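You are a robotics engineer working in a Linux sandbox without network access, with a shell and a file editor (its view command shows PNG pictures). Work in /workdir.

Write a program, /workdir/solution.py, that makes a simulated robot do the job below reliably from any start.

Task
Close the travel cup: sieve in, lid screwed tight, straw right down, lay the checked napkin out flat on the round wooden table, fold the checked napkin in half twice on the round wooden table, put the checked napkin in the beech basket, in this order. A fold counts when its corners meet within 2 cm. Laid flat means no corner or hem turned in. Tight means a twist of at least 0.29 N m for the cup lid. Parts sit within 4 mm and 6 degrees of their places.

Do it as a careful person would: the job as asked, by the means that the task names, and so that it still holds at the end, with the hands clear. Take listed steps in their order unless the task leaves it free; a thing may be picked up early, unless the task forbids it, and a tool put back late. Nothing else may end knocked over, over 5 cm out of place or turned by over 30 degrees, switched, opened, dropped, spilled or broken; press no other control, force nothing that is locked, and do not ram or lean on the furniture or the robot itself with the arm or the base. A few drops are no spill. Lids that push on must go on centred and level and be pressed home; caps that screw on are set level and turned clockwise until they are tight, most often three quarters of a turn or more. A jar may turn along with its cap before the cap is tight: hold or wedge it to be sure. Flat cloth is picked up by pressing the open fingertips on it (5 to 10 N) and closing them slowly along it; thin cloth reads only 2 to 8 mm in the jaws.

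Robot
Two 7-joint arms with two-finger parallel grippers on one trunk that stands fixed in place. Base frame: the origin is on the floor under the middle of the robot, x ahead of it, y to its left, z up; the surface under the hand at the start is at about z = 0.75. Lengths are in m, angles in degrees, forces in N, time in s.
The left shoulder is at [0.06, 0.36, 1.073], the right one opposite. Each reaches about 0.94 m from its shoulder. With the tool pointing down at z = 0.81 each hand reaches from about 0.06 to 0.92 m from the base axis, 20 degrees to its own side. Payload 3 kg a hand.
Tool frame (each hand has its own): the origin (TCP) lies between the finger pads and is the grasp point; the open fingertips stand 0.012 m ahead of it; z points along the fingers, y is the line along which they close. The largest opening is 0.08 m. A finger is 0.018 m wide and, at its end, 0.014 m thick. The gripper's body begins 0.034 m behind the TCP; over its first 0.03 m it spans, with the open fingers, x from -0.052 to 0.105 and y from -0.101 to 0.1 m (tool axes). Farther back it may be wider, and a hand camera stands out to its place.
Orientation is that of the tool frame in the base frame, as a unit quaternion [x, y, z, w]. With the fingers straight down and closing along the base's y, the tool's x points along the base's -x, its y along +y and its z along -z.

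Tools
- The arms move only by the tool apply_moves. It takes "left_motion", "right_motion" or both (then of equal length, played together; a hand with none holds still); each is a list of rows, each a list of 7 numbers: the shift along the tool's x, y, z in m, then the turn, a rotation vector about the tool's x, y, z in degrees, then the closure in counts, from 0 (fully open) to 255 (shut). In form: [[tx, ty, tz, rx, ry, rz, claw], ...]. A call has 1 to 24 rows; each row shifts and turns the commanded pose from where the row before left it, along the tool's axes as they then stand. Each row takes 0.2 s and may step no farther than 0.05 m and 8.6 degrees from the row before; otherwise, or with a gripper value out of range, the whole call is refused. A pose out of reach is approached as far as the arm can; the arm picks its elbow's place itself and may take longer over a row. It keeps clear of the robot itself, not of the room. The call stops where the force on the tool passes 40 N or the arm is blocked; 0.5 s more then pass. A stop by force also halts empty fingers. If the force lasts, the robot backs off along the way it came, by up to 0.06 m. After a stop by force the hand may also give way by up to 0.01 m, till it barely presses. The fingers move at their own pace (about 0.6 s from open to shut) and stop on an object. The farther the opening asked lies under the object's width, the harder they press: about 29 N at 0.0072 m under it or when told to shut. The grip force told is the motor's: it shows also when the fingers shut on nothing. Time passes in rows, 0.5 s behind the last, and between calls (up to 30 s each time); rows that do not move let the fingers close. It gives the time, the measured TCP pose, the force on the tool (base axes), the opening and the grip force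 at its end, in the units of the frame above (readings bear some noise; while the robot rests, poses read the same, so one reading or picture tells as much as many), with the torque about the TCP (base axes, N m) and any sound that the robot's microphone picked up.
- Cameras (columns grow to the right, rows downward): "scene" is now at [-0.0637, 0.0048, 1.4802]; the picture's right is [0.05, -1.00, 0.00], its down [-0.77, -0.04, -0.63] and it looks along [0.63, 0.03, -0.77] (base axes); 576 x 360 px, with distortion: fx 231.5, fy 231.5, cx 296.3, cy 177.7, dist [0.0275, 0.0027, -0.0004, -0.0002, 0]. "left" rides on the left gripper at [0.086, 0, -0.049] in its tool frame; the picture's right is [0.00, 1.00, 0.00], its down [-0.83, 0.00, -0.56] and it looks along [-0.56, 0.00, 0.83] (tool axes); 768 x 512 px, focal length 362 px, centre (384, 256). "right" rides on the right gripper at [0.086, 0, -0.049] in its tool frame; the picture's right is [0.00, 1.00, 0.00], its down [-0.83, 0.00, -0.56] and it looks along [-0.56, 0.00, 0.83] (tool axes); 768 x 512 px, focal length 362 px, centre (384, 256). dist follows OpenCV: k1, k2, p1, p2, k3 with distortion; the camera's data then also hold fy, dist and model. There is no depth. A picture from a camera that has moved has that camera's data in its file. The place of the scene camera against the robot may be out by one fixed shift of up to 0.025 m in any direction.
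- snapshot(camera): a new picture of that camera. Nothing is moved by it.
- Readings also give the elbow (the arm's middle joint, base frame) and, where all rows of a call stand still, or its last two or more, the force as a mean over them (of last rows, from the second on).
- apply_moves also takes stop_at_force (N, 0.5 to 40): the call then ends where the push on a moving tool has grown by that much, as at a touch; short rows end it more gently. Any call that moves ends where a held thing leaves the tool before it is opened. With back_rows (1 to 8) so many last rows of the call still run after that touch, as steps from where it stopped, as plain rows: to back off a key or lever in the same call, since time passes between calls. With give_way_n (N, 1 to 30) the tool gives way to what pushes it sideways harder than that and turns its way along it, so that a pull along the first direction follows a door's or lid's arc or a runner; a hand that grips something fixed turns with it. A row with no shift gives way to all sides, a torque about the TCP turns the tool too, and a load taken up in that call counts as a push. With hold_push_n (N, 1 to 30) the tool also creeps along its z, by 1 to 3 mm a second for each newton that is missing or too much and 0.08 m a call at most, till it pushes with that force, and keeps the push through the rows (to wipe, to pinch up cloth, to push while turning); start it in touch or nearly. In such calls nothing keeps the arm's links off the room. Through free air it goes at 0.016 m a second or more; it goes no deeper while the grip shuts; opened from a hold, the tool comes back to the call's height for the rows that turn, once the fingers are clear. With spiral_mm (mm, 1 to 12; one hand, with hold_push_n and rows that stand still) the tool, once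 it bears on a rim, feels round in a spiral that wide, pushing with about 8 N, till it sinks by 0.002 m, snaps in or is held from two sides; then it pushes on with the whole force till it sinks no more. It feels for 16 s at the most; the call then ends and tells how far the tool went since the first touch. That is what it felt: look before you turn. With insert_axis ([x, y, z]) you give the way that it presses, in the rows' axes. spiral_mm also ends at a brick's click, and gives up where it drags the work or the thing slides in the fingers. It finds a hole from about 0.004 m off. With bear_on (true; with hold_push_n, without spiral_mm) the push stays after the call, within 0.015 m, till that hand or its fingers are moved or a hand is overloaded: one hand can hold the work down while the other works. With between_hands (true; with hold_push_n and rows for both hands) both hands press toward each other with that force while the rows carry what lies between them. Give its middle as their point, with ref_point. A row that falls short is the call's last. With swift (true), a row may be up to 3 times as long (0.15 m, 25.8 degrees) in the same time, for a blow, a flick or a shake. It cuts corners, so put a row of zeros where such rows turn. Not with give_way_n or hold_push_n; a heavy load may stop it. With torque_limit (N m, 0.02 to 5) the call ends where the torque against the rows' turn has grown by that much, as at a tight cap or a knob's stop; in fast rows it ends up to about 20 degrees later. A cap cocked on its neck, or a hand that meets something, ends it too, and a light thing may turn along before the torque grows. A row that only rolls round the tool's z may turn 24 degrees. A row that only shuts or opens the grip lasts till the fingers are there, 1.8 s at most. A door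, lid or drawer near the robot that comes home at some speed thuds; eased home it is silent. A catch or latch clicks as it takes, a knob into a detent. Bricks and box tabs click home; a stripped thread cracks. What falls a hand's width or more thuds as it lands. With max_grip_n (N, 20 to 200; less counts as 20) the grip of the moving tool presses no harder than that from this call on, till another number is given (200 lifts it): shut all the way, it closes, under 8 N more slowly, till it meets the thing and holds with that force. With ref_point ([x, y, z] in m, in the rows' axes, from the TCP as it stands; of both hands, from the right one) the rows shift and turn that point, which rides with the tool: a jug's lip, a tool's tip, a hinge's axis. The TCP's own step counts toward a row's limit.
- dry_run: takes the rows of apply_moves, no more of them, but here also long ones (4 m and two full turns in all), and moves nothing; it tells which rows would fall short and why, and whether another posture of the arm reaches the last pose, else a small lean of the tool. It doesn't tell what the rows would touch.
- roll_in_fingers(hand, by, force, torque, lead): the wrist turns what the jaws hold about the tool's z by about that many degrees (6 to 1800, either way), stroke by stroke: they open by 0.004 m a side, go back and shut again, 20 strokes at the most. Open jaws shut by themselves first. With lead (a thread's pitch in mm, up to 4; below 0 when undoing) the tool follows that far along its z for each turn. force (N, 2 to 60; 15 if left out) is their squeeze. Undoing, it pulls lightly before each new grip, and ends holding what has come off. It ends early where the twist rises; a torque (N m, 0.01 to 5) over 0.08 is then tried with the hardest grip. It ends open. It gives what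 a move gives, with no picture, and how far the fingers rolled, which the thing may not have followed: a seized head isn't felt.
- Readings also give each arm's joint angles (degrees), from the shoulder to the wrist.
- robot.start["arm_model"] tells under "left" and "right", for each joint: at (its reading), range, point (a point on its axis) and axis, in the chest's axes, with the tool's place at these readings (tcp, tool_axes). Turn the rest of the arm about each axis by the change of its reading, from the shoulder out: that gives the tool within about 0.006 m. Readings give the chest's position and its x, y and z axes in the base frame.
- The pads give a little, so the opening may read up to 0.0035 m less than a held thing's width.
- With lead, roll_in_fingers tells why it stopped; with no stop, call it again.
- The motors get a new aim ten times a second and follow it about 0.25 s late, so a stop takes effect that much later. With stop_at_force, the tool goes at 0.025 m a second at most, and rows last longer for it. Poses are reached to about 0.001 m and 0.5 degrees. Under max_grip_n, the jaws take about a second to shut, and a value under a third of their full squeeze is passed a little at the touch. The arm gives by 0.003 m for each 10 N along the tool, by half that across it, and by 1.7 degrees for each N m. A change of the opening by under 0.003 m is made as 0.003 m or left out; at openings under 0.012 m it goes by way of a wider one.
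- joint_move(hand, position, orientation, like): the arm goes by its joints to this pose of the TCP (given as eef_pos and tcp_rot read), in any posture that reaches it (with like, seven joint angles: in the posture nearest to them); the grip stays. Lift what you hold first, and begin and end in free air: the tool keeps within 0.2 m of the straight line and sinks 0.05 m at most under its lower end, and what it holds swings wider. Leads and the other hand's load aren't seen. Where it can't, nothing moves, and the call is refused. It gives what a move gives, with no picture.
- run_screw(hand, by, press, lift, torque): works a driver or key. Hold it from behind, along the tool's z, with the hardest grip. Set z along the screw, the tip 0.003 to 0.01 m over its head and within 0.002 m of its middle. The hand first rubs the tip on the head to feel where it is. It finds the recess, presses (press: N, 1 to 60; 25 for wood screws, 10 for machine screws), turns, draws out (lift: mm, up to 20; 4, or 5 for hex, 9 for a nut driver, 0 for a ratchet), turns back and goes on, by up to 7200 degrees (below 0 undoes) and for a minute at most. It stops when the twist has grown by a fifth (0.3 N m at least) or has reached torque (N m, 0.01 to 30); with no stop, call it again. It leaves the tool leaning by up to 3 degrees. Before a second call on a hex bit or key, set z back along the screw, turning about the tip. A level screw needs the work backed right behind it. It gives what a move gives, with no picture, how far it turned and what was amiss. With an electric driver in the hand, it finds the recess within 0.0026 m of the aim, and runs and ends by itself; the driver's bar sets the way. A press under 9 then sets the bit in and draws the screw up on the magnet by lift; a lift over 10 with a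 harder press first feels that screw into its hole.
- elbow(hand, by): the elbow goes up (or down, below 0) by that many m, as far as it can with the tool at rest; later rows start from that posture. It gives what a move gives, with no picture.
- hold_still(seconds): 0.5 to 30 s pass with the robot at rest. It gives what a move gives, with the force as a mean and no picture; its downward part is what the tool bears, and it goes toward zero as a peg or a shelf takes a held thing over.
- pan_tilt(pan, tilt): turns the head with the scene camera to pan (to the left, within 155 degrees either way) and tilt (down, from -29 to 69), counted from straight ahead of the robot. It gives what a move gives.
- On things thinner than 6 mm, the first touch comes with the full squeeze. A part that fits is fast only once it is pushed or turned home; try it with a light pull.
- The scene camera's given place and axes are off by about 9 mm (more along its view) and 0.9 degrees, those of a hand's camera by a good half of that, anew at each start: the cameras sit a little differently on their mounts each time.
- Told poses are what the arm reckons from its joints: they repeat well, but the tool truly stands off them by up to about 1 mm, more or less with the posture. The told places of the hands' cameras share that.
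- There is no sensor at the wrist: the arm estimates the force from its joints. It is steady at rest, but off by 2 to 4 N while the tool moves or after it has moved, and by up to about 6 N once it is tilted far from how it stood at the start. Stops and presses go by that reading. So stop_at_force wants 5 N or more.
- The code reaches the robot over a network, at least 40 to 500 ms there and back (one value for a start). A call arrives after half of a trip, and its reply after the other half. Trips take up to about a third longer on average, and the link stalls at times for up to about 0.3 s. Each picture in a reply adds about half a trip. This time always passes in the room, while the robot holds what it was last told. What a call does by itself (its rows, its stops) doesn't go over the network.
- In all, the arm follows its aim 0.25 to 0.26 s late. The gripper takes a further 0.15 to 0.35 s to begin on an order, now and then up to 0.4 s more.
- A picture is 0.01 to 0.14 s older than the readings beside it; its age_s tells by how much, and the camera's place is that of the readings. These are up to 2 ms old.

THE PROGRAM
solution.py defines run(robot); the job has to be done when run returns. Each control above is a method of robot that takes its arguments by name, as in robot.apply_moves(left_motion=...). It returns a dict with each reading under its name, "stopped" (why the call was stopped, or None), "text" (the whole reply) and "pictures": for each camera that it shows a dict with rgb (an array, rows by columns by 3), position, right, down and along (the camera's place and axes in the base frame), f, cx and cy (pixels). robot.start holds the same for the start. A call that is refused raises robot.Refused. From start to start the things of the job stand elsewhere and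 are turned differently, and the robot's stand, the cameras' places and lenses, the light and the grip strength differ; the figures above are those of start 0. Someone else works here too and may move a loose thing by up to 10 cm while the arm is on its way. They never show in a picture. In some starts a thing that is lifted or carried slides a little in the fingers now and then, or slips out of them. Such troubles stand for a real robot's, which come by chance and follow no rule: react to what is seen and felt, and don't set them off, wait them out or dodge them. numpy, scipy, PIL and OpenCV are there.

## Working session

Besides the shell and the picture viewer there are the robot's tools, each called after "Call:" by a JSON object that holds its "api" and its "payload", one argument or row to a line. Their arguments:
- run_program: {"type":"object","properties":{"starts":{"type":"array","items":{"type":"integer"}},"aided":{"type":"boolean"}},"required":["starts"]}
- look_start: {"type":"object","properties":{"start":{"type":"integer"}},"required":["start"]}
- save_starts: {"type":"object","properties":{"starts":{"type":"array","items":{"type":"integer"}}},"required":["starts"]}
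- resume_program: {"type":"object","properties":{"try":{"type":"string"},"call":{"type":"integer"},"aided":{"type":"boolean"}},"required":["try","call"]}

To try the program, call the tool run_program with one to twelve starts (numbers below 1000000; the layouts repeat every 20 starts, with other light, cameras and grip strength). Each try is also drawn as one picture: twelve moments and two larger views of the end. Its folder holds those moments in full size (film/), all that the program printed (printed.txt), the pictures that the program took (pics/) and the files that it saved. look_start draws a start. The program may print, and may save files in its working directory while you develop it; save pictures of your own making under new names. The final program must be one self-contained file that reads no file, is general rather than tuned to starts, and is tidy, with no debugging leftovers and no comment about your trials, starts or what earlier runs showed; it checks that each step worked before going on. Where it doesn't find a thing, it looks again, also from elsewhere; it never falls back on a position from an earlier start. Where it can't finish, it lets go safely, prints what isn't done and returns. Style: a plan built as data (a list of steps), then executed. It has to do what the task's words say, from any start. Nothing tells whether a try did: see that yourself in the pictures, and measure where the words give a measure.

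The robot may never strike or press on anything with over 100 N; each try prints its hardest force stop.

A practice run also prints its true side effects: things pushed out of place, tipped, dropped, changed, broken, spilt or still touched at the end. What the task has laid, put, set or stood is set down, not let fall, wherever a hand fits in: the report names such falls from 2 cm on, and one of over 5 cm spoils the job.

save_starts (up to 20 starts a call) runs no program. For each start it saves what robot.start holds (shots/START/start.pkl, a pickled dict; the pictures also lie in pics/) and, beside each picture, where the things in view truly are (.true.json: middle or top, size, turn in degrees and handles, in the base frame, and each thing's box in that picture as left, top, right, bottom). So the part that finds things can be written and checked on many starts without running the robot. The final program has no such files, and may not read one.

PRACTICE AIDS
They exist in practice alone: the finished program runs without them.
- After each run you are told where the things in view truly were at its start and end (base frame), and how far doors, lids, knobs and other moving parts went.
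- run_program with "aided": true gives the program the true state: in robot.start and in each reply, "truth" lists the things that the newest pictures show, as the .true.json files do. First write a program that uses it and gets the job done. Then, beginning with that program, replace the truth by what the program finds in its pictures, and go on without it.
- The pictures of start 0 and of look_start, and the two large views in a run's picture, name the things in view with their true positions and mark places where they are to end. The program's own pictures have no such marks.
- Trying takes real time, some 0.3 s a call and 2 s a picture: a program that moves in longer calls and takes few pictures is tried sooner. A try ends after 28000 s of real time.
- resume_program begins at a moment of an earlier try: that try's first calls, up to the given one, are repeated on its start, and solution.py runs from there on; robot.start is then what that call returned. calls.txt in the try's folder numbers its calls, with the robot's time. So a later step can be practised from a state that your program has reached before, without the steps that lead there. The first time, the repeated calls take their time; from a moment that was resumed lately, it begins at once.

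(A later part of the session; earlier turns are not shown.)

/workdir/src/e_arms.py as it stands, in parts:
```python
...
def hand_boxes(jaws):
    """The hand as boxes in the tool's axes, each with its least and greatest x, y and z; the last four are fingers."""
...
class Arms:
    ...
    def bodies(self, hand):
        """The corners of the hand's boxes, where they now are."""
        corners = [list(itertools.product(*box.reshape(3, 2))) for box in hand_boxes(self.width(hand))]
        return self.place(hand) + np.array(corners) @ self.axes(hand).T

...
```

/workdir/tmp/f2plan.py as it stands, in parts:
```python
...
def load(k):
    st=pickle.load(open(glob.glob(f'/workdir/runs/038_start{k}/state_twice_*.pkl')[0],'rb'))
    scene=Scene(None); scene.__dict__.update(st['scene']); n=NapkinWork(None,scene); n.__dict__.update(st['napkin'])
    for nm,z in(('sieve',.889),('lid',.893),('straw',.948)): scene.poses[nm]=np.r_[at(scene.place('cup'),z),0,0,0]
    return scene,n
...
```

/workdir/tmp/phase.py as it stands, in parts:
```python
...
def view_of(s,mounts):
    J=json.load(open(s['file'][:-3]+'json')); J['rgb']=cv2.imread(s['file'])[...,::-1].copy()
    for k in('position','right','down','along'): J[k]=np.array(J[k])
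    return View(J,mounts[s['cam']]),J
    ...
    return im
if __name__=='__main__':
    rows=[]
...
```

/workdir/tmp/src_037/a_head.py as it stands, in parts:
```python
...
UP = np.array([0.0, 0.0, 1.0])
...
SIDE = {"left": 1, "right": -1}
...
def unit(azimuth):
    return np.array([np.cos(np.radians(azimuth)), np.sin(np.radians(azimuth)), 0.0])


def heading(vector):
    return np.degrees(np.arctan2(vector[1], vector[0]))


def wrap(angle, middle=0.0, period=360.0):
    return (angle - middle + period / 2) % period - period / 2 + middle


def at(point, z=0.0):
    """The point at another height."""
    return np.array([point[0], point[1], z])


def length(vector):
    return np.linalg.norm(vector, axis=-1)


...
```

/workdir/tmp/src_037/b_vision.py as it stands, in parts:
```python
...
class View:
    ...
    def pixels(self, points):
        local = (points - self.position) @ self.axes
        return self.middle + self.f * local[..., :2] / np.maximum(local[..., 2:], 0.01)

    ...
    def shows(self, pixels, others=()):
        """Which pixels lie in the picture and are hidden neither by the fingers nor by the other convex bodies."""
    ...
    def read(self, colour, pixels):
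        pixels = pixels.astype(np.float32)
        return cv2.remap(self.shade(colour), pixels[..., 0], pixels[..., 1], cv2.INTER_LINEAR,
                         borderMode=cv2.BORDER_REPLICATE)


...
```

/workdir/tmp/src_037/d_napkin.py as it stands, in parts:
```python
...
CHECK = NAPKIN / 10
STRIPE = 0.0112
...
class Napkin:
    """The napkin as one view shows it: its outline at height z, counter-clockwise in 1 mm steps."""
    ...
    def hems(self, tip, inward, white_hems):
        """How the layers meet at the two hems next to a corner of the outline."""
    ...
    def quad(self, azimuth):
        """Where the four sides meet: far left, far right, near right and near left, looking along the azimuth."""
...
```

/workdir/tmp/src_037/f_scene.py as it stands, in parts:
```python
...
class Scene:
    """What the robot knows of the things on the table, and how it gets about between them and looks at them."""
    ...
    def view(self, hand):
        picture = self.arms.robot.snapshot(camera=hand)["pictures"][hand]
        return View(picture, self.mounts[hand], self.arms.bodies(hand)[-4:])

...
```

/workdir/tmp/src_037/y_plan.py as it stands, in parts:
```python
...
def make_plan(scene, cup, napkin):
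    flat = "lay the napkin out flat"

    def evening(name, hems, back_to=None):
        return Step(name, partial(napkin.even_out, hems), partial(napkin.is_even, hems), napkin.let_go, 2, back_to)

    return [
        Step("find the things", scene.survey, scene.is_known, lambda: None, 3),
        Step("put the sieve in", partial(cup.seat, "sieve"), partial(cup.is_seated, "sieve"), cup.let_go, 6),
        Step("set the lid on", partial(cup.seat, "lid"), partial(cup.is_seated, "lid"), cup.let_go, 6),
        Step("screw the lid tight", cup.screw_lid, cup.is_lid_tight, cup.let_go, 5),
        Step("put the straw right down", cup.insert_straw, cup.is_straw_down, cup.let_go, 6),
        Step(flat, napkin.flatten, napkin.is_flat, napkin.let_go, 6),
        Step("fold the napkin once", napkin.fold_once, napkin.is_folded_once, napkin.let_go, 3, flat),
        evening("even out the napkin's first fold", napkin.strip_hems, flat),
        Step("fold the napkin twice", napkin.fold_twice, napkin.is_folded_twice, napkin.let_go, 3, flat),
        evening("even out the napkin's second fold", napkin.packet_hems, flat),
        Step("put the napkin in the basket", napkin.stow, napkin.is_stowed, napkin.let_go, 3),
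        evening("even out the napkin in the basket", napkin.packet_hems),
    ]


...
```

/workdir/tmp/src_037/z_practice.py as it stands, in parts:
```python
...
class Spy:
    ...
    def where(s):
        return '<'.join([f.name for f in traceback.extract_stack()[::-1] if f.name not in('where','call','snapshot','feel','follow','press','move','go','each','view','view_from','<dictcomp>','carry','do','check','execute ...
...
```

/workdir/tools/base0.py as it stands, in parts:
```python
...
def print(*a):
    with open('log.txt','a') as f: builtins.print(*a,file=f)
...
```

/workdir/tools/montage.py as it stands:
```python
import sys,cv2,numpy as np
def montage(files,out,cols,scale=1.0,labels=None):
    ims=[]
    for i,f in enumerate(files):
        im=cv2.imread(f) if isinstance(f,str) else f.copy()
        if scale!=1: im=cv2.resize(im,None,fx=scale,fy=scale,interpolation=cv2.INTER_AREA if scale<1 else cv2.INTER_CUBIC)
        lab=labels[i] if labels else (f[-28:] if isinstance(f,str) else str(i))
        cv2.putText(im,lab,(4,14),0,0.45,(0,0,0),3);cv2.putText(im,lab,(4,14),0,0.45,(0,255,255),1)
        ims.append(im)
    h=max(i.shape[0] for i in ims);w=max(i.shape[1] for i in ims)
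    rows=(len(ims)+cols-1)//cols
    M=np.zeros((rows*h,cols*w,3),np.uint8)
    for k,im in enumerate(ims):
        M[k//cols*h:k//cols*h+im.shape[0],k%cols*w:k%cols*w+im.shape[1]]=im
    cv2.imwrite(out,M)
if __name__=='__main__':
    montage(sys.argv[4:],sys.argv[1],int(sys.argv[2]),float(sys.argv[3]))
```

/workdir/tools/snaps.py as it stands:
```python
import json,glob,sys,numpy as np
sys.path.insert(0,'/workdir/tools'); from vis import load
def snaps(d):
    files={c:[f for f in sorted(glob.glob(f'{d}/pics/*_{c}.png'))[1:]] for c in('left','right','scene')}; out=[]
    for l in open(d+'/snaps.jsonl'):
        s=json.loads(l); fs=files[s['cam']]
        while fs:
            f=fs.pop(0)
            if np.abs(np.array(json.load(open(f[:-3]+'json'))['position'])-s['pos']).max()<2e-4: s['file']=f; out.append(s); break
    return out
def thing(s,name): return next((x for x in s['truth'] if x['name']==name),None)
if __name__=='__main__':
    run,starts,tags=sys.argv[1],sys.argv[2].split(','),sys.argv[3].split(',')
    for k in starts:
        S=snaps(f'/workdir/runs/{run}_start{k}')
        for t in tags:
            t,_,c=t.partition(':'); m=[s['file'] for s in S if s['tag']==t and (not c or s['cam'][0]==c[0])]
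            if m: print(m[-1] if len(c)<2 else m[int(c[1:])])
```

```bash
cd /workdir; cat src/g_cup.py
```

```text
# ---------------------------------------------------------------- the cup's steps

# How far under its top a part is gripped, the opening before and the width after, the force, and the azimuth liked.
Grip = namedtuple("Grip", "depth opening width force azimuth")
GRIPS = {"sieve": Grip(-0.003, 0.07, 0.045, 20, 320), "lid": Grip(0.005, OPEN, 0.060, 200, 335),
         "straw": Grip(0.019, 0.04, 0.0074, 20, 270)}
SEATED = {"sieve": TRAY_FLOOR + 0.135, "lid": TRAY_FLOOR + 0.142, "straw": TRAY_FLOOR + 0.194}
CUP_WIDTH, CUP_WAIST, THREAD_PITCH = 0.052, TRAY_FLOOR + 0.064, 0.004
TIGHT = 0.5  # N m; what the task asks and the readings' error on top


class CupWork:
    """Puts the cup together with the right hand; the left one holds it against the turning and watches the straw."""

    def __init__(self, arms, scene):
        self.arms, self.scene = arms, scene
        self.held, self.taken_from, self.side, self.twist = None, None, None, 0.0

    # -- picking up

    def grasp(self, name):
        """The waypoint for gripping a part that keeps the hand clearest of the other things."""
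        grip, obstacles = GRIPS[name], self.scene.obstacles(name, *(["block"] if name == "straw" else []))
        place = self.scene.place(name) - grip.depth * UP

        best = (-np.inf, None)
        for lean, azimuth in itertools.product((0, -12, 12), range(105, 380, 5)):
            pose = reaching("right", place + 0.05 * UP, azimuth, spare=0.004, lean=lean * unit(azimuth))
            pose.update(to=place, jaws=grip.opening)
            room = min(clearance(obstacles, dict(pose, to=place + z * UP)) for z in np.arange(0, 0.2, 0.025))
            worth = min(room, 0.008) - 1e-5 * abs(azimuth - grip.azimuth) - 3e-4 * abs(lean)
            best = max(best, (worth, pose), key=lambda pair: pair[0])
        return best[1]

    def search(self, name):
        """Look for a part from farther off and from other sides."""
        for distance, azimuth, lean in ((0.30, 190, 0), (0.34, 280, 0), (0.45, 160, 20)):
            view = self.scene.view_from("right", looking_at(self.scene.place(name), distance, azimuth, lean))
            if self.scene.refind([view], name, 0.16):
                return
        raise Failed(f"the {name} is not to be seen standing")

    def hover(self, name):
        """Bring the open right hand over a part and see just where it stands."""
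        scene = self.scene
        for _ in range(4):
            before = scene.place(name)
            view = scene.view_from("right", dict(self.grasp(name), z=max(0.96, before[2] + 0.04)))
            if not scene.refind([view], name):
                self.search(name)
            elif length(scene.place(name) - before) < 0.012:
                for other in {"sieve", "lid", scene.in_cup[-1]} - {name, *scene.in_cup[:-1]}:
                    scene.refind([view], other, needed=0.85)
                return
        raise Failed(f"the {name} does not stay in one place")

    def expect(self, name):
        """Make sure that a part still stands where it was last seen."""
        view, place = self.scene.view("right"), self.scene.place(name)
        if name == "straw" and not view.shows(view.pixels(place)):
            found = trace([view], "straw shaft", place)
        else:
            found = find([view], name, place, 0.01, place[2])
        if found.support[0] < 0.5 or length((found.pose[:3] - place)[:2]) > 0.006:
            raise Failed(f"the {name} has moved")

    def holds(self, name):
        return abs(self.arms.width("right") - GRIPS[name].width) < 0.003

    def pick(self, name):
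        arms = self.arms
        self.hover(name)
        grasp = self.grasp(name)
        self.scene.travel("right", dict(grasp, z=self.scene.place(name)[2] + 0.025), dict(rows=2))
        self.expect(name)
        arms.go("right", grasp, dict(rows=2), stop_at_force=7)
        self.expect(name)
        arms.go("right", dict(jaws=0), max_grip_n=GRIPS[name].force)
        if not self.holds(name):
            raise Failed(f"the {name} does not sit right in the jaws")
        self.held, self.taken_from = name, grasp
        self.carry(dict(by=0.045 * UP), step=0.015)

    def carry(self, *way, **options):
        self.arms.go("right", *way, dict(rows=2), **options)
        if not self.holds(self.held):
            raise Failed(f"the {self.held} has slipped out")

    def lower(self, z, force=7):
        """Lower the right hand gently toward a height; returns whether it touched on the way."""
        stop = self.arms.feel({"right": [dict(z=z)]}, step=0.01, stop_at_force=force)
        if not self.holds(self.held):
            raise Failed(f"the {self.held} has slipped out")
        return bool(stop)

    def release(self):
        self.arms.go("right", dict(jaws=GRIPS[self.held].opening))
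        self.held = None
        self.arms.go("right", dict(z=max(0.97, self.arms.aim["right"][2] + 0.06)), dict(rows=2))

    # -- the sieve and the lid

    def seat(self, name):
        """Set a part on top of the cup."""
        arms, scene, base = self.arms, self.scene, self.scene.in_cup[-1]
        self.pick(name)
        aside = -0.06 * unit(self.taken_from["azimuth"])
        height, touches = 1.0, 0
        for _ in range(6):
            self.carry(dict(z=height), dict(to=at(scene.place(base) + aside, height)))
            view = scene.view("right")
            part, support = trace([view], name, arms.place("right") + GRIPS[name].depth * UP, 1.5)
            if support[0] < 0.55:
                break
            if length(part[3:5]) > 3.5:
                self.carry(dict(lean=arms.aim["right"][4:6] + (part[4], -part[3])))
                continue
            if not scene.refind([view], base, 0.15):
                height = 1.1
                continue
            hang = arms.place("right") - part[:3] + 0.0012 * (touches > 0) * unit(120 * touches)
            seat, height, touches = at(scene.place(base), SEATED[name]) + hang, 1.0, touches + 1
            self.carry(dict(to=seat + 0.06 * UP), dict(to=seat + 0.036 * UP))
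            if self.lower(seat[2] - 0.012) and arms.place("right")[2] < seat[2] + 0.007:
                scene.poses[name][:3] = seat - hang
                return self.release()
        raise Failed(f"the {name} does not go onto the cup")

    def is_seated(self, name):
        scene = self.scene
        if not scene.refind([view := scene.view("right")], name):
            return False
        found = trace([view], name, scene.place(name), 1.5)
        if length(found.pose[3:5]) > 5 or length((found.pose[:3] - scene.place("cup"))[:2]) > 0.008:
            return False
        scene.in_cup.append(name)
        return True

    def from_side(self, back, z=CUP_WAIST):
        """The waypoint of the left hand, lying level and facing the cup, that far back from it."""
        return dict(to=at(self.scene.place("cup") - back * unit(self.side), z), azimuth=self.side,
                    lean=90 * unit(self.side))

    def side_door(self):
        """The waypoint by which the left hand gets into and out of lying level."""
        return dict(to=at(self.scene.place("cup") + (-0.14, 0.26, 0), 1.0), azimuth=60, lean=85 * unit(60), jaws=OPEN)

    def hold_cup(self):
        """Take the cup by its waist with the left hand, while the right one watches it from above."""
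        arms, obstacles = self.arms, self.scene.obstacles("tray", *self.scene.in_cup)
        self.hover("lid")
        entering, room = self.side is None, {}
        for self.side in (-10, -25, -40, -55):
            room[self.side] = min(0.01, *(clearance(obstacles, self.from_side(back)) for back in (0, 0.04, 0.08)))
        self.side = max(room, key=room.get)
        arms.go("right", dict(to=at(self.scene.place("lid"), 0.96), azimuth=self.side + 360))
        arms.go("left", *[self.side_door()] * entering, self.from_side(0.15, 0.9))
        for back, options in ((0.11, {}), (0.06, {}), (0.0, dict(stop_at_force=7))):
            self.expect("lid")
            arms.go("left", self.from_side(back), **options)
        self.expect("lid")
        arms.go("left", dict(jaws=0), max_grip_n=200)
        if abs(arms.width("left") - CUP_WIDTH) > 0.004:
            raise Failed("the cup does not sit right in the jaws")
        self.scene.refind([self.scene.view("right")], "lid", 0.02)

    def leave_cup(self):
        """Open the left hand and draw it back to where it sees the lid's spout."""
        if self.side is not None and self.arms.place("left")[2] < 0.88:
            self.arms.go("left", dict(jaws=OPEN))
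            self.arms.go("left", dict(by=-0.08 * unit(self.side)), step=0.012)
            self.arms.go("left", dict(by=-0.06 * unit(self.side), z=0.935))

    def park_left(self):
        if self.side is not None:
            self.arms.go("left", dict(self.side_door(), z=1.02), PARK["left"])
            self.side = None

    def tighten(self):
        """Turn on by small steps and take the twist from both hands at rest; returns whether it is enough."""
        for _ in range(7):
            self.arms.feel({"right": [dict(turn=-0.7), dict(rows=3)]})
            self.twist = abs(self.arms.state["right_ft_torque"][2] - self.arms.state["left_ft_torque"][2]) / 2
            if self.twist >= TIGHT:
                return True
        return False

    def screw_lid(self):
        arms, stroke, self.twist = self.arms, 60, 0.0
        self.hold_cup()
        place, drop = self.scene.place("lid") - GRIPS["lid"].depth * UP, THREAD_PITCH * stroke / 360 * UP
        for turned in range(10):
            arms.go("right", dict(azimuth=self.side + 390, lean=LEVEL, jaws=OPEN))
            arms.go("right", dict(to=place - min(turned, 4) * drop))
            arms.go("right", dict(jaws=0), max_grip_n=200)
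            stop = arms.feel({"right": [dict(turn=-stroke, by=-drop)]}, turn=3, torque_limit=0.4)
            tight = stop and self.tighten()
            arms.go("right", dict(jaws=OPEN))
            if tight:
                break
        arms.go("right", dict(z=0.98))
        self.leave_cup()
        self.scene.poses["lid"][2] = SEATED["lid"] - 0.003

    def is_lid_tight(self):
        return self.twist >= TIGHT and self.scene.refind([self.scene.view("right")], "lid")

    # -- the straw

    def straw_tip(self, near):
        """Where the held straw's tip is, from both cameras, each set right by how it sees the lid."""
        scene, views = self.scene, {hand: self.scene.view(hand) for hand in HANDS}
        before = scene.place("lid")
        if not scene.refind([views["right"]], "lid"):
            raise Failed("the cup is not to be seen")
        if length(scene.place("lid") - before) > 0.012:
            return None
        for view in views.values():
            view.position = view.position + scene.place("lid") - trace([view], "lid", scene.place("lid")).pose[:3]
        places = np.vstack([grid(near + z * UP, 0.03, 0.0015) for z in np.arange(-0.014, 0.009, 0.002)])
        tip = straw_end(views.values(), places, normed(self.arms.place("right") - places))
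        found = fit(views.values(), SHAPES["straw tip"], np.r_[tip, 0, 0, 0], [0.003, 0.003, 0.003, 1, 1, 0])
        if found.support.min() < 0.5:
            raise Failed("the straw's tip is not to be seen")
        return found.pose[:3]

    def aim_straw(self, hang, gap):
        """Bring the straw upright with its tip that far over the spout; returns the way from the tip to the hand."""
        arms = self.arms
        for corrections in range(6):
            spout = self.scene.place("lid") + (LID_HEIGHT - LID_SKIRT) * UP
            if not corrections or tip is None:
                arms.move({"left": [self.from_side(0.14, 0.935), dict(rows=2)],
                           "right": [dict(to=spout + gap * UP + hang), dict(rows=2)]})
            tip = self.straw_tip(arms.place("right") - hang)
            if tip is None:
                continue
            hang, miss = arms.place("right") - tip, at(self.scene.place("lid"), spout[2] + gap) - tip
            if length(hang[:2]) > 0.007:
                self.carry(dict(lean=arms.aim["right"][4:6] + np.degrees(hang[:2] / hang[2]), by=miss - at(hang)))
                hang = length(hang) * UP
            elif length(miss[:2]) > 0.0007 + 0.0002 * corrections:
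                self.carry(dict(by=miss))
            else:
                return hang
        raise Failed("the straw cannot be brought over the spout")

    def insert_straw(self):
        arms, scene, gap = self.arms, self.scene, 0.024
        self.pick("straw")
        hang, away = (STRAW_LENGTH - GRIPS["straw"].depth) * UP, at(scene.place("straw") - scene.place("lid"))
        spout = scene.place("lid")[2] + LID_HEIGHT - LID_SKIRT
        self.carry(dict(to=at(scene.place("lid") + 0.07 * normed(away), spout + gap) + hang), step=0.025)
        for _ in range(4):
            hang = self.aim_straw(hang, gap)
            bottom = SEATED["straw"] - STRAW_LENGTH + hang[2]
            if not self.lower(spout - 0.012 + hang[2], 5):
                self.expect("lid")
                if self.lower(bottom - 0.012, 8) and arms.place("right")[2] < bottom + 0.006:
                    scene.poses["straw"][:3] = at(scene.place("lid"), SEATED["straw"])
                    return self.release()
            self.carry(dict(z=spout + gap + hang[2]), step=0.015)
        raise Failed("the straw does not go down")

    def is_straw_down(self):
        found = find([self.scene.view("right")], "straw", self.scene.place("lid"), 0.03, SEATED["straw"])
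        if found.support[0] < 0.6 or length((found.pose[:3] - self.scene.place("lid"))[:2]) > 0.005:
            return False
        self.scene.in_cup.append("straw")
        self.park_left()
        return True

    def let_go(self):
        """Put a held part back where it came from and clear the hands."""
        arms, high = self.arms, 1.1 if self.held == "straw" else 1.0
        if self.held and self.holds(self.held):
            home = dict(self.taken_from, jaws=0)
            arms.go("right", dict(z=high), dict(home, to=at(home["to"], high)), dict(home, by=0.05 * UP))
            arms.feel({"right": [dict(home, by=-0.003 * UP)]}, stop_at_force=7)
        self.held = None
        arms.feel({"right": [dict(jaws=OPEN), dict(rows=3), dict(z=max(arms.aim["right"][2], 0.98))]})
        self.leave_cup()
```

```bash
cd /workdir; cat > tmp/phase4.py <<'E'
import sys,re; exec(open('/workdir/tmp/phase.py').read().split("if __name__")[0])
def fingers(s,hand):
    corners=[list(itertools.product(*box.reshape(3,2))) for box in hand_boxes(s[hand+'_width'])]
    return (np.array(s[hand+'_eef_pos'])+np.array(corners)@Rotation.from_quat(s[hand+'_tcp_rot']).as_matrix().T)[-4:]
def stripe(view,point,along,across,ra,rc):
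    s,t=np.meshgrid(np.arange(*ra,.0005),np.arange(*rc,.001))
    px=view.pixels(point+s[...,None]*along+t[...,None]*across); ok=view.shows(px); tone=view.read(green,px)
    tone=np.where(ok,tone,np.nan); tone=np.nan_to_num(tone-np.nanmean(tone,1,keepdims=True))
    w=-np.sum(tone*np.exp(2j*np.pi*s/CHECK)); return np.angle(w)/(2*np.pi)*CHECK,abs(w)/np.abs(tone).sum(),ok.mean()
for k in '0 2 1 15 5 9 4 14 3 6'.split():
    d=f'/workdir/runs/038_start{k}'; S=snaps(d); T=lambda s:np.array(next(x for x in s['truth'] if 'napkin' in x['name'])['own_corners']); M=pickle.load(open(glob.glob(d+'/state_twice*')[0],'rb'))['scene']['mounts']
    pin=next(s for s in S if 'rel<lay' in s['tag']); c=np.array(pin['right_eef_pos']); f=unit(heading(np.array(pin['left_eef_pos'])-c)-90); fin=[s for s in S if 'packet' in s['tag']][0]
    out=[]
    for s,h in((pin,'right'),(next(s for s in S if s['tag'].startswith('lay_flap')),'left')):
        v,J=view_of(s,M); v.fingers=list(fingers(s,h)); c=np.array(pin[h+'_eef_pos'])
        for ra,rc in(((-.056,-.023),(-.008,.016)),((-.062,-.029),(-.008,.025)),((-.085,-.019),(-.008,.025))):
            st,q,ok=stripe(v,at(c,.754),f,-SIDE[h]*np.cross(UP,f),ra,rc); e=wrap(st-STRIPE/2,.06,CHECK); out.append(f"{1000*(e-(T(pin)[0]-np.array(pin['right_eef_pos']))@f):4.0f} q{q:.2f} {ok:.1f}")
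    print(f'{k:>2}',' | '.join(out),'final',np.round(1000*(T(fin)[1:3]-T(fin)[0])@f),np.round(1000*(T(fin)[2,2]-.751)))
E
python3 tmp/phase4.py 2>&1 | grep -v -i warn
```

```text
 0  -16 q0.70 1.0 |  -16 q0.69 1.0 |  -17 q0.56 1.0 |   -0 q0.58 1.0 |    0 q0.52 1.0 |   -2 q0.30 0.9 final [-14. -12.] 11.0
 2  -19 q0.72 1.0 |  -20 q0.70 1.0 |  -21 q0.43 1.0 |  -18 q0.72 1.0 |  -19 q0.69 0.9 |  -21 q0.43 0.9 final [-18. -17.] 7.0
 1  -16 q0.68 1.0 |  -16 q0.69 1.0 |  -17 q0.38 1.0 |  -15 q0.71 1.0 |  -16 q0.67 1.0 |  -17 q0.53 0.9 final [-12. -16.] 8.0
15   -9 q0.66 1.0 |   -9 q0.69 0.9 |  -12 q0.52 0.9 |    5 q0.66 1.0 |    4 q0.55 0.9 |    1 q0.50 0.9 final [-10. -12.] 10.0
 5  -12 q0.71 1.0 |  -13 q0.64 0.9 |  -12 q0.65 0.9 |    4 q0.66 1.0 |    3 q0.66 0.9 |    1 q0.48 0.9 final [ -6. -14.] 4.0
 9   -7 q0.64 1.0 |   -9 q0.47 1.0 |   -3 q0.36 1.0 |   11 q0.59 1.0 |    9 q0.40 1.0 |    8 q0.39 0.7 final [-2. -8.] 4.0
 4   -5 q0.66 1.0 |   -6 q0.65 0.9 |   -7 q0.57 0.9 |  -11 q0.73 1.0 |  -13 q0.59 0.9 |  -13 q0.56 0.9 final [-2. -4.] 4.0
14   -1 q0.68 1.0 |   -1 q0.70 0.9 |   -2 q0.55 0.9 |   -3 q0.63 1.0 |   -4 q0.59 0.9 |   -6 q0.49 0.9 final [ 0. -3.] 3.0
 3    5 q0.67 1.0 |    5 q0.68 1.0 |    4 q0.55 1.0 |   13 q0.60 1.0 |    9 q0.57 1.0 |    9 q0.31 0.9 final [3. 7.] 7.0
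 6    1 q0.68 1.0 |    1 q0.68 1.0 |    0 q0.62 1.0 |   -0 q0.59 1.0 |   -1 q0.55 0.9 |   -3 q0.48 0.8 final [4. 8.] 2.0
```

```bash
cd /workdir; cat tools/pics.py | head -30; ls runs/038_start8/film runs/038_start8/pics | tail -22 | paste -sd' '; grep -E "fold_once|is_folded_once|is_flat" runs/038_start10/log.txt | cut -c1-250; for k in 0 2 3 6 14 8; do grep -E "take_up<scoop<take_corner r" runs/038_start$k/log.txt | head -1| cut -c1-100;  grep -E "PIC right flatten" runs/038_start$k/log.txt | cut -c40-; grep -E "land<take_up<scoop r" runs/038_start$k/log.txt | sed -n 2p | cut -c1-100; done
```

```text
import sys,subprocess; sys.path.insert(0,'/workdir/tools')
from snaps import snaps
# pics.py RUN cols scale start:call,call ...
run,cols,scale=sys.argv[1:4]; fs=[]
for a in sys.argv[4:]:
    k,c=a.split(':'); S=snaps(f'/workdir/runs/{run}_start{k}')
    for x in c.split(','):
        if x.isdigit(): fs+=[s['file'] for s in S if s['call']==int(x)]
        else:
            t,_,i=x.partition('@'); m=[s['file'] for s in S if t in s['tag']]
            fs+=m if not i else [m[int(i)]] if -len(m)<=int(i)<len(m) else []
subprocess.run(['python3','/workdir/tools/montage.py','/workdir/tmp/m.png',cols,scale]+fs)
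015_right.json 015_right.png 017_right.json 017_right.png 020_right.json 020_right.png 024_left.json 024_left.png 027_left.json 027_left.png 029_left.json 029_left.png 032_left.json 032_left.png 034_left.json 034_left.png 039_right.json 039_right.png 048_right.json 048_right.png 059_right.json 059_right.png
#68 t136 travel<look<is_flat r[607,-368,1090] F[0,0,0] T-0.09 w0.078 g0 q[22,-2,-12,115,4,90,9] 
#69 PIC right look<is_flat<_run_code [[726,-202,751],[714,-533,751],[383,-532,751],[401,-209,751]] 0.96 0.763
#72 t151 land<take_up<fold_once l[559,-213,766] F[-1,-1,-1] T-0.03 w0.0591 g0 q[38,41,12,109,-14,32,-33] r[549,-521,766] F[-1,-1,3] T0.06 w0.0615 g0 q[7,20,-10,154,27,8,-117] 
#73 t152 land<take_up<fold_once l[560,-214,763] F[-1,-1,8] T-0.06 w0.0591 g0 q[38,41,11,109,-14,31,-33] r[549,-520,764] F[-1,0,3] T0.08 w0.0588 g0 q[7,20,-9,153,27,8,-117] 
#74 t156 take_up<fold_once<_run_code l[560,-215,763] F[-1,-2,11] T0.01 w0.0021 g20 q[38,41,11,109,-14,31,-33] r[550,-520,764] F[-2,2,5] T-0.09 w0.0024 g21 q[7,20,-10,153,27,8,-117] 
#75 t158 take_up<fold_once<_run_code l[559,-213,774] F[-1,0,0] T-0.12 w0.0021 g32 q[38,40,12,110,-14,32,-33] r[549,-520,777] F[0,-1,-1] T-0.2 w0.0024 g33 q[9,18,-12,154,25,9,-115] 
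#76 t161 fold_once<_run_code<_run_module_as_main l[586,-214,942] F[-1,0,0] T-0.04 w0.0021 g33 q[34,24,16,106,-8,51,-34] r[604,-519,941] F[-1,1,1] T0.07 w0.0024 g32 q[19,-6,-27,146,-4,39,-98] 
#77 t162 fold_once<_run_code<_run_module_as_main l[586,-214,942] F[0,0,0] T-0.05 w0.0021 g33 q[34,24,16,106,-8,51,-34] r[603,-519,940] F[-2,1,1] T-0.03 w0.0024 g33 q[19,-6,-27,146,-4,39,-98] 
#78 t167 fold_once<_run_code<_run_module_as_main l[400,-224,773] F[-2,-1,2] T0.01 w0.0021 g33 q[49,31,13,127,-17,24,-11] r[417,-529,771] F[0,0,2] T0.06 w0.0024 g33 q[20,10,-26,171,21,9,-120] 
#79 t169 fold_once<_run_code<_run_module_as_main l[368,-225,800] F[-2,0,-1] T-0.15 w0.03 g0 q[50,26,15,130,-16,25,-9] r[384,-531,798] F[-1,1,1] T-0.03 w0.0297 g0 q[28,-2,-46,173,-10,26,-101] 
#80 t170 lift_off<fold_once<_run_code l[340,-197,940] F[-3,0,-1] T-0.13 w0.03 g0 q[45,2,24,138,-1,40,-18] r[356,-560,938] F[-1,0,0] T-0.18 w0.0297 g0 q[9,-46,-38,172,-30,71,-92] 
#82 t177 travel<look<is_folded_once r[547,-368,1011] F[-2,-2,2] T-0.05 w0.0798 g0 q[20,-8,-9,134,4,77,10] 
#83 PIC right look<is_folded_once<_run_code [[547,-211,764],[529,-543,751],[547,-540,757],[522,-222,758]] 0.49 0.774
#49 t98 take_up<scoop<take_corner r[506,-499,763] F[-3,0,12] T-0.02 w0.0023 g18 q[-26,25,6,142,-6,12
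dule_as_main [[648,-325,757],[647,-406,751],[493,-532,751],[456,-252,762]] 0.42 0.8
#48 t95 land<take_up<scoop r[495,-511,763] F[-2,0,9] T0.07 w0.0398 g0 q[-27,25,6,143,-6,12,-158] 
#49 t99 take_up<scoop<take_corner r[505,-496,764] F[-2,-1,11] T-0.34 w0.0022 g22 q[-18,25,1,142,5,12
dule_as_main [[649,-326,754],[646,-406,751],[491,-531,751],[458,-250,762]] 0.41 0.802
#48 t96 land<take_up<scoop r[492,-509,763] F[-2,2,10] T-0.15 w0.0397 g0 q[-19,24,1,143,5,12,-164] 
#49 t112 take_up<scoop<take_corner r[504,-498,763] F[-1,-3,12] T-0.07 w0.0023 g20 q[-25,25,6,142,-4,
dule_as_main [[648,-325,757],[647,-405,751],[493,-532,751],[456,-250,761]] 0.42 0.802
#48 t110 land<take_up<scoop r[494,-510,763] F[0,0,7] T0.02 w0.0401 g0 q[-27,25,6,143,-4,12,-160] 
#49 t103 take_up<scoop<take_corner r[506,-497,763] F[-2,-5,13] T0.1 w0.0022 g22 q[-25,25,6,142,-4,12
dule_as_main [[648,-326,757],[647,-405,751],[492,-531,751],[456,-251,764]] 0.42 0.802
#48 t100 land<take_up<scoop r[495,-510,763] F[-1,1,8] T0.09 w0.0394 g0 q[-26,25,6,143,-4,12,-157] 
#49 t119 take_up<scoop<take_corner r[507,-497,763] F[-1,-3,10] T0.05 w0.0022 g17 q[-22,25,4,142,2,12
dule_as_main [[648,-325,756],[647,-405,751],[494,-531,751],[457,-250,762]] 0.42 0.803
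#48 t116 land<take_up<scoop r[496,-510,763] F[-2,-3,7] T-0.03 w0.0394 g0 q[-23,25,3,143,1,12,-162] 
#49 t114 take_up<scoop<take_corner r[512,-495,764] F[-3,-3,11] T-0.05 w0.0 g17 q[-18,26,1,141,5,13,-
dule_as_main [[648,-325,755],[647,-405,751],[495,-530,764],[459,-250,763]] 0.41 0.803
#48 t111 land<take_up<scoop r[501,-508,764] F[1,-1,6] T0.03 w0.0398 g0 q[-20,25,1,142,5,13,-163] 
```

```bash
cd /workdir; python3 tools/pics.py 038 2 1.0 10:69,83,92 8:45; for r in 035 037; do grep -E "fold_once" runs/${r}_start10/log.txt | cut -c1-250 | sed -n 1,5p; grep SAY runs/${r}_start10/log.txt | paste -sd' ' | cut -c1-200; done
```

```text
#69 t137 land<slide<fold_once r[436,-369,767] F[0,1,3] T-0.12 w0.0783 g0 q[21,12,0,170,9,2,12] 
#70 t138 land<slide<fold_once r[436,-369,765] F[0,0,2] T-0.07 w0.0783 g0 q[19,12,2,170,10,1,11] 
#71 t139 slide<fold_once<_run_code r[432,-369,764] F[1,0,8] T-0.15 w0.078 g0 q[18,12,3,170,10,1,12] 
#72 t140 slide<fold_once<_run_code r[431,-369,820] F[-1,0,1] T0.01 w0.0783 g0 q[27,-4,-9,174,-2,14,21] 
#73 t143 travel<look<fold_once r[607,-367,1090] F[-2,0,2] T-0.16 w0.0783 g0 q[24,-2,-14,115,4,90,10] 
SAY 10 SAY undone 0 t 54 SAY FLAT 0.96 [558,-369] SAY F1 [[-8,-6],[-5,-9]] SAY F1 [[-8,-6],[-5,-9]] SAY Could not fold the napkin twice: the cloth is not in the jaws SAY undone 4 t 239
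#70 t149 land<take_up<fold_once l[559,-215,766] F[-3,1,-1] T-0.06 w0.0594 g0 q[39,41,11,109,-14,31,-32] r[551,-522,766] F[0,1,1] T-0.09 w0.06 g0 q[6,20,-9,153,25,8,-116] 
#71 t150 land<take_up<fold_once l[559,-215,763] F[-2,0,8] T-0.08 w0.0594 g0 q[39,41,11,109,-14,31,-32] r[551,-521,764] F[-1,0,4] T-0.1 w0.06 g0 q[6,20,-9,153,25,8,-116] 
#72 t154 take_up<fold_once<_run_code l[559,-216,763] F[-2,-2,12] T-0.1 w0.0021 g20 q[39,41,11,109,-14,31,-32] r[552,-522,764] F[1,1,4] T0.09 w0.0021 g19 q[6,20,-9,153,25,8,-116] 
#73 t156 take_up<fold_once<_run_code l[558,-214,775] F[0,0,0] T-0.05 w0.0021 g33 q[38,40,11,110,-14,32,-32] r[551,-522,778] F[-1,1,-1] T0.01 w0.0021 g18 q[8,17,-12,154,22,10,-114] 
#74 t159 tent<fold_once<_run_code l[587,-214,942] F[-3,-2,1] T-0.15 w0.0021 g33 q[34,24,15,106,-8,51,-34] r[603,-520,942] F[-1,1,1] T0.09 w0.0021 g19 q[17,-6,-25,146,-4,39,-98] 
SAY 10 SAY undone 0 t 54 SAY FLAT 0.96 [557,-368] SAY F1 [[-7,-8],[-4,-8]] SAY Could not fold the napkin twice: the cloth is not in the jaws SAY undone 2 t 235
```

View /workdir/tmp/m.png

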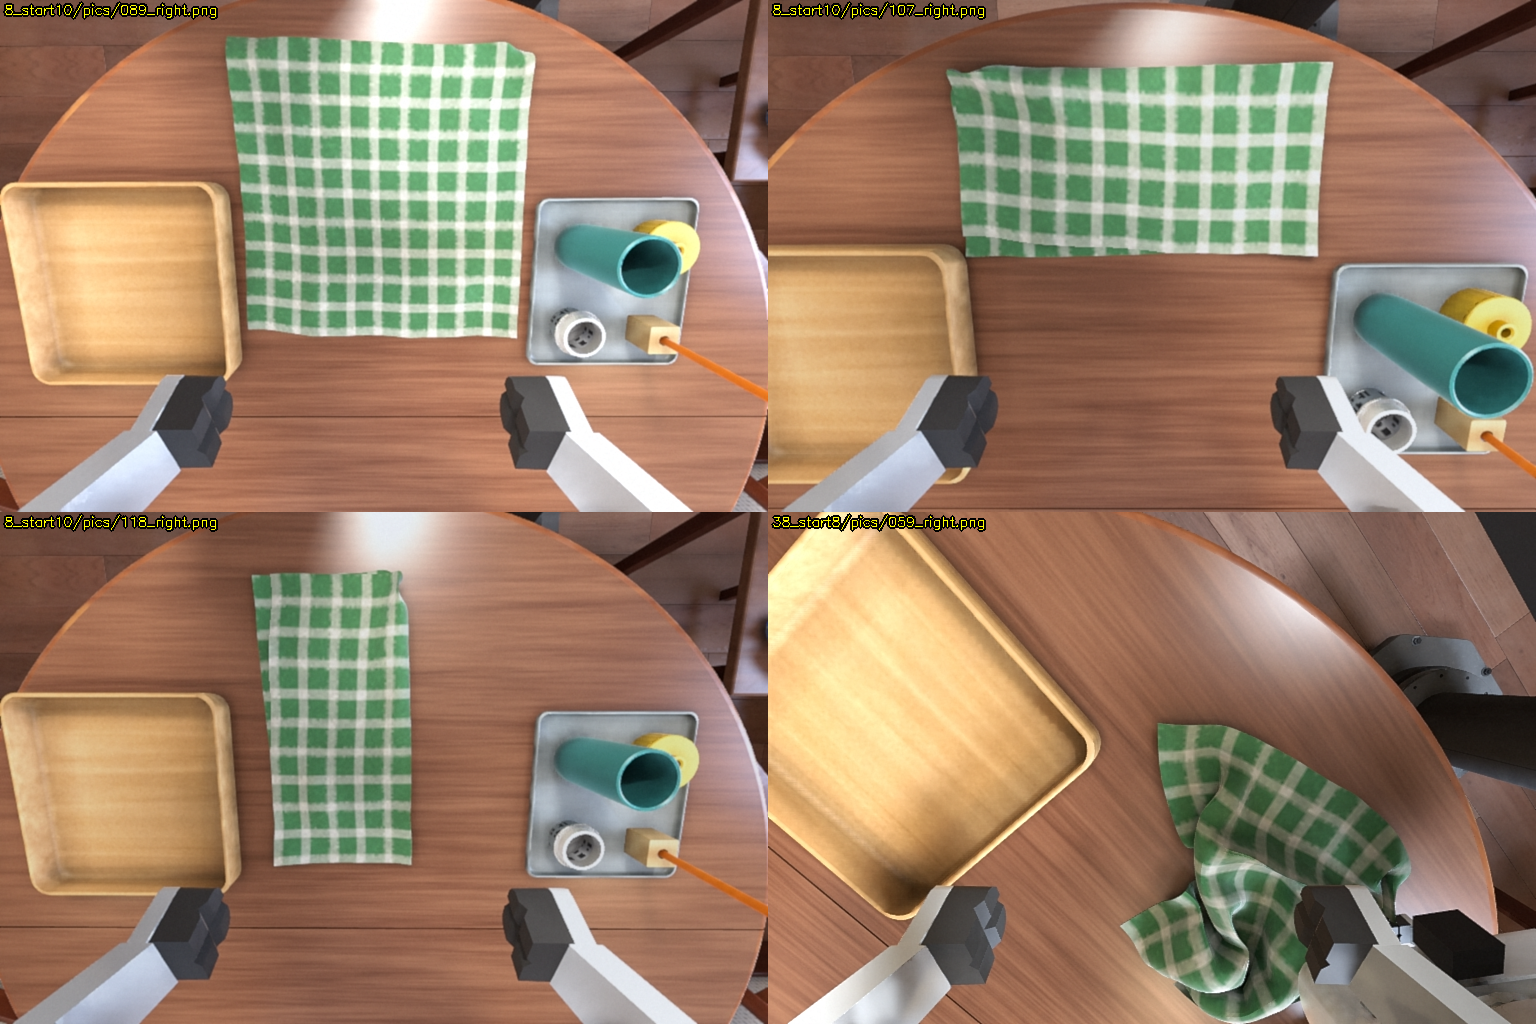

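```bash
cd /workdir; cat > tmp/chk1.py <<'E'
import sys,re; exec(open('/workdir/tmp/phase.py').read().split("if __name__")[0])
from multiprocessing import Pool
def fingers(s,hand):
    corners=[list(itertools.product(*box.reshape(3,2))) for box in hand_boxes(s[hand+'_width'])]
    return (np.array(s[hand+'_eef_pos'])+np.array(corners)@Rotation.from_quat(s[hand+'_tcp_rot']).as_matrix().T)[-4:]
T=lambda s:np.array(next(x for x in s['truth'] if 'napkin' in x['name'])['own_corners'])
def nap(d,s,z,colour=pale):
    st=pickle.load(open(sorted(glob.glob(d+'/state_once*'))[0],'rb')); sc=Scene(None); sc.__dict__.update(st['scene'])
    v,J=view_of(s,sc.mounts); v.fingers=list(fingers(s,s['cam'])); return Napkin(v,T(s).mean(0),sc.bodies().values() if colour is pale else (),z,colour),st
R=lambda v:np.round(1000*np.array(v)).astype(int).tolist()
def one(d):
    try:
        S=snaps(d); out=d[-11:]
        s=[s for s in S if 'is_flat' in s['tag']][-1]; n,st=nap(d,s,.751); az=st['napkin']['azimuth']; q=n.quad(az); t=T(s)
        x=next(x for x in s['truth'] if 'napkin' in x['name'])
        out+=f" flat {x['lies_open']} top{x['top_z']} gaps{R([length(n.outline-c).min() for c in q])} sides{R(length(q-np.roll(q,-1,0)))} true{R(length(t-np.roll(t,-1,0)))} z{R(t[:,2]-.751)}"
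        s=[s for s in S if 'is_folded_once' in s['tag'] or 'strip_hems' in s['tag']][0]; n,st=nap(d,s,.752); q=n.quad(az); t=T(s)
        left=heading(q[0]-q[1]); H=n.hems(q[0],(left+90,left+180),(True,True))+n.hems(q[1],(left+90,left),(True,False))
        out+=f" | F1 {R((t[3]-t[0])[:2])}{R((t[2]-t[1])[:2])} len{R(length(q-np.roll(q,-1,0))[[3,1]])} h{R([h.short for h in H])}"
    except Exception as e: out+=' '+repr(e)[:40]
    return out.replace(', ',',')
if __name__=='__main__':
    with Pool(8) as p: print('\n'.join(p.map(one,sorted(sum([glob.glob(f'/workdir/runs/{r}_start*') for r in sys.argv[1:]],[])))))
E
python3 tmp/chk1.py 035 037 038 2>&1 | grep -v -i warn
```

```text
/035_start0 flat 0.97 top0.758 gaps[1,5,5,4] sides[329,340,333,335] true[331,328,330,331] z[0,0,0,0] | F1 [-24,-4][-3,-9] len[174,171] h[1,1,0,8]
/035_start1 flat 0.99 top0.759 gaps[3,5,4,7] sides[330,338,329,345] true[331,328,329,335] z[0,0,0,0] | F1 [-73,-8][3,8] len[179,164] h[0,1,-4,1]
035_start10 flat 0.96 top0.759 gaps[1,4,5,9] sides[330,340,333,343] true[331,330,328,333] z[0,0,0,0] | F1 [-8,-6][-5,-9] len[174,173] h[1,1,0,10]
035_start14 flat 0.96 top0.758 gaps[1,5,3,4] sides[329,338,332,335] true[331,329,327,331] z[0,0,0,0] IndexError('list index out of range')
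035_start15 flat 0.98 top0.758 gaps[1,5,7,6] sides[329,341,333,340] true[332,328,329,332] z[0,0,0,0] | F1 [-3,-6][-3,-9] len[175,171] h[1,1,0,10]
/035_start2 flat 0.98 top0.758 gaps[1,5,7,3] sides[329,344,334,337] true[330,330,328,332] z[0,0,0,0] | F1 [-7,-3][-1,-8] len[173,172] h[0,2,2,10]
/035_start3 flat 0.97 top0.761 gaps[1,3,6,5] sides[327,334,331,336] true[328,326,320,332] z[0,0,3,0] | F1 [-8,-5][-7,-4] len[171,169] h[0,-2,-1,6]
/035_start4 flat 0.96 top0.758 gaps[0,4,4,6] sides[330,339,334,340] true[331,329,328,334] z[0,0,0,0] | F1 [-7,-5][-3,-7] len[175,173] h[1,1,3,8]
/035_start5 flat 0.97 top0.757 gaps[1,4,8,5] sides[330,346,334,339] true[331,332,328,333] z[0,0,0,0] | F1 [-3,-6][-3,-10] len[172,175] h[1,1,2,10]
/035_start6 flat 0.98 top0.761 gaps[1,4,7,3] sides[330,339,329,335] true[333,327,321,331] z[0,0,0,0] | F1 [-4,-14][-2,0] len[171,166] h[1,1,2,-3]
/035_start8 flat 0.98 top0.757 gaps[1,4,2,3] sides[328,337,333,335] true[330,330,328,332] z[0,0,0,0] | F1 [-5,-8][-3,-9] len[172,170] h[1,0,0,10]
/035_start9 flat 0.99 top0.757 gaps[0,4,5,9] sides[328,340,334,343] true[330,329,331,333] z[0,0,0,0] | F1 [-7,-5][-5,-8] len[177,176] h[0,1,0,8]
/037_start0 flat 0.98 top0.759 gaps[1,4,7,4] sides[329,342,334,335] true[331,329,329,331] z[0,0,0,0] | F1 [-8,3][19,1] len[173,171] h[-2,3,-9,3]
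/037_start1 flat 0.99 top0.759 gaps[2,4,5,7] sides[330,339,331,344] true[331,329,328,336] z[0,0,0,0] | F1 [-6,-6][-7,-8] len[175,175] h[1,1,1,10]
037_start10 flat 0.96 top0.757 gaps[1,4,6,10] sides[330,340,333,343] true[330,329,328,332] z[0,0,0,0] | F1 [-7,-8][-4,-8] len[176,174] h[1,1,2,9]
037_start14 flat 0.96 top0.758 gaps[1,4,2,4] sides[329,337,332,334] true[330,331,327,330] z[0,0,0,0] | F1 [-7,-7][-1,-8] len[172,170] h[1,1,2,9]
037_start15 flat 0.97 top0.758 gaps[1,4,7,6] sides[329,342,333,339] true[331,330,330,332] z[0,0,0,0] | F1 [-3,-7][-5,-10] len[177,172] h[1,1,3,11]
/037_start2 flat 0.97 top0.758 gaps[2,4,8,3] sides[329,343,333,337] true[332,329,327,331] z[0,0,0,0] | F1 [-7,-7][-4,-8] len[174,173] h[0,2,2,9]
/037_start3 flat 0.95 top0.76 gaps[1,4,4,4] sides[329,334,331,337] true[329,329,321,333] z[0,0,2,0] | F1 [-5,-5][-5,-7] len[172,170] h[0,0,1,8]
/037_start4 flat 0.97 top0.758 gaps[1,5,7,6] sides[331,344,334,340] true[331,330,329,333] z[0,0,0,0] | F1 [-6,-6][-3,-8] len[175,174] h[1,2,2,9]
/037_start5 flat 0.97 top0.757 gaps[1,6,8,4] sides[329,346,332,335] true[332,330,327,330] z[0,0,0,0] | F1 [-6,-7][-5,-9] len[173,173] h[0,-2,3,9]
/037_start6 flat 0.97 top0.759 gaps[1,5,2,4] sides[329,337,332,336] true[331,329,327,332] z[0,0,0,0] | F1 [-6,-8][-6,-9] len[172,171] h[0,1,2,9]
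/037_start8 flat 0.97 top0.757 gaps[1,5,2,3] sides[329,337,333,336] true[330,328,328,333] z[0,0,0,0] | F1 [-7,-6][-5,-8] len[171,169] h[0,2,1,9]
/037_start9 flat 0.98 top0.757 gaps[2,4,5,9] sides[328,340,335,343] true[331,329,332,332] z[0,0,0,0] | F1 [-7,-5][-4,-9] len[177,177] h[1,1,3,9]
/038_start0 flat 0.97 top0.759 gaps[1,5,6,4] sides[328,340,333,337] true[331,328,329,332] z[0,0,0,0] | F1 [-7,-6][-3,-8] len[174,171] h[1,1,2,8]
/038_start1 flat 0.96 top0.758 gaps[1,5,5,9] sides[327,341,333,342] true[330,331,323,331] z[0,0,0,4] | F1 [-5,-11][-3,-11] len[177,174] h[0,-1,3,11]
038_start10 flat 0.96 top0.763 gaps[2,4,6,13] sides[330,342,332,340] true[331,331,324,325] z[0,0,0,0] | F1 [-25,-11][18,3] len[177,173] h[-1,4,-8,5]
038_start14 flat 0.97 top0.759 gaps[1,5,3,4] sides[329,337,332,334] true[330,330,327,330] z[0,0,0,0] | F1 [-6,-10][-4,-8] len[171,170] h[1,2,2,10]
038_start15 flat 0.98 top0.758 gaps[1,4,8,6] sides[327,341,333,340] true[330,328,328,331] z[0,0,0,0] | F1 [-2,-10][-5,-9] len[176,174] h[0,2,3,10]
/038_start2 flat 0.97 top0.758 gaps[1,4,9,4] sides[329,344,334,337] true[331,329,328,332] z[0,0,0,0] | F1 [-4,-8][-1,-9] len[171,172] h[1,2,2,10]
/038_start3 flat 0.98 top0.757 gaps[1,4,2,3] sides[328,337,333,335] true[329,330,329,333] z[0,0,0,0] | F1 [-5,-6][0,-9] len[172,169] h[1,1,2,9]
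/038_start4 flat 0.96 top0.758 gaps[1,5,4,7] sides[330,338,335,340] true[329,329,328,332] z[0,0,0,0] | F1 [-6,-4][-4,-8] len[175,173] h[1,1,3,9]
/038_start5 flat 0.97 top0.757 gaps[1,5,9,5] sides[328,346,334,337] true[330,331,329,331] z[0,0,0,0] | F1 [-6,-7][-5,-10] len[173,173] h[1,-1,2,10]
/038_start6 flat 0.97 top0.758 gaps[1,4,2,3] sides[329,338,332,336] true[332,330,327,333] z[0,0,0,0] | F1 [-6,-9][-4,-8] len[172,170] h[0,2,2,10]
/038_start8 IndexError('list index out of range')
/038_start9 flat 0.99 top0.757 gaps[1,4,5,10] sides[329,341,335,342] true[330,330,330,332] z[0,0,0,0] | F1 [-9,-6][-4,-9] len[177,177] h[0,1,0,10]
```

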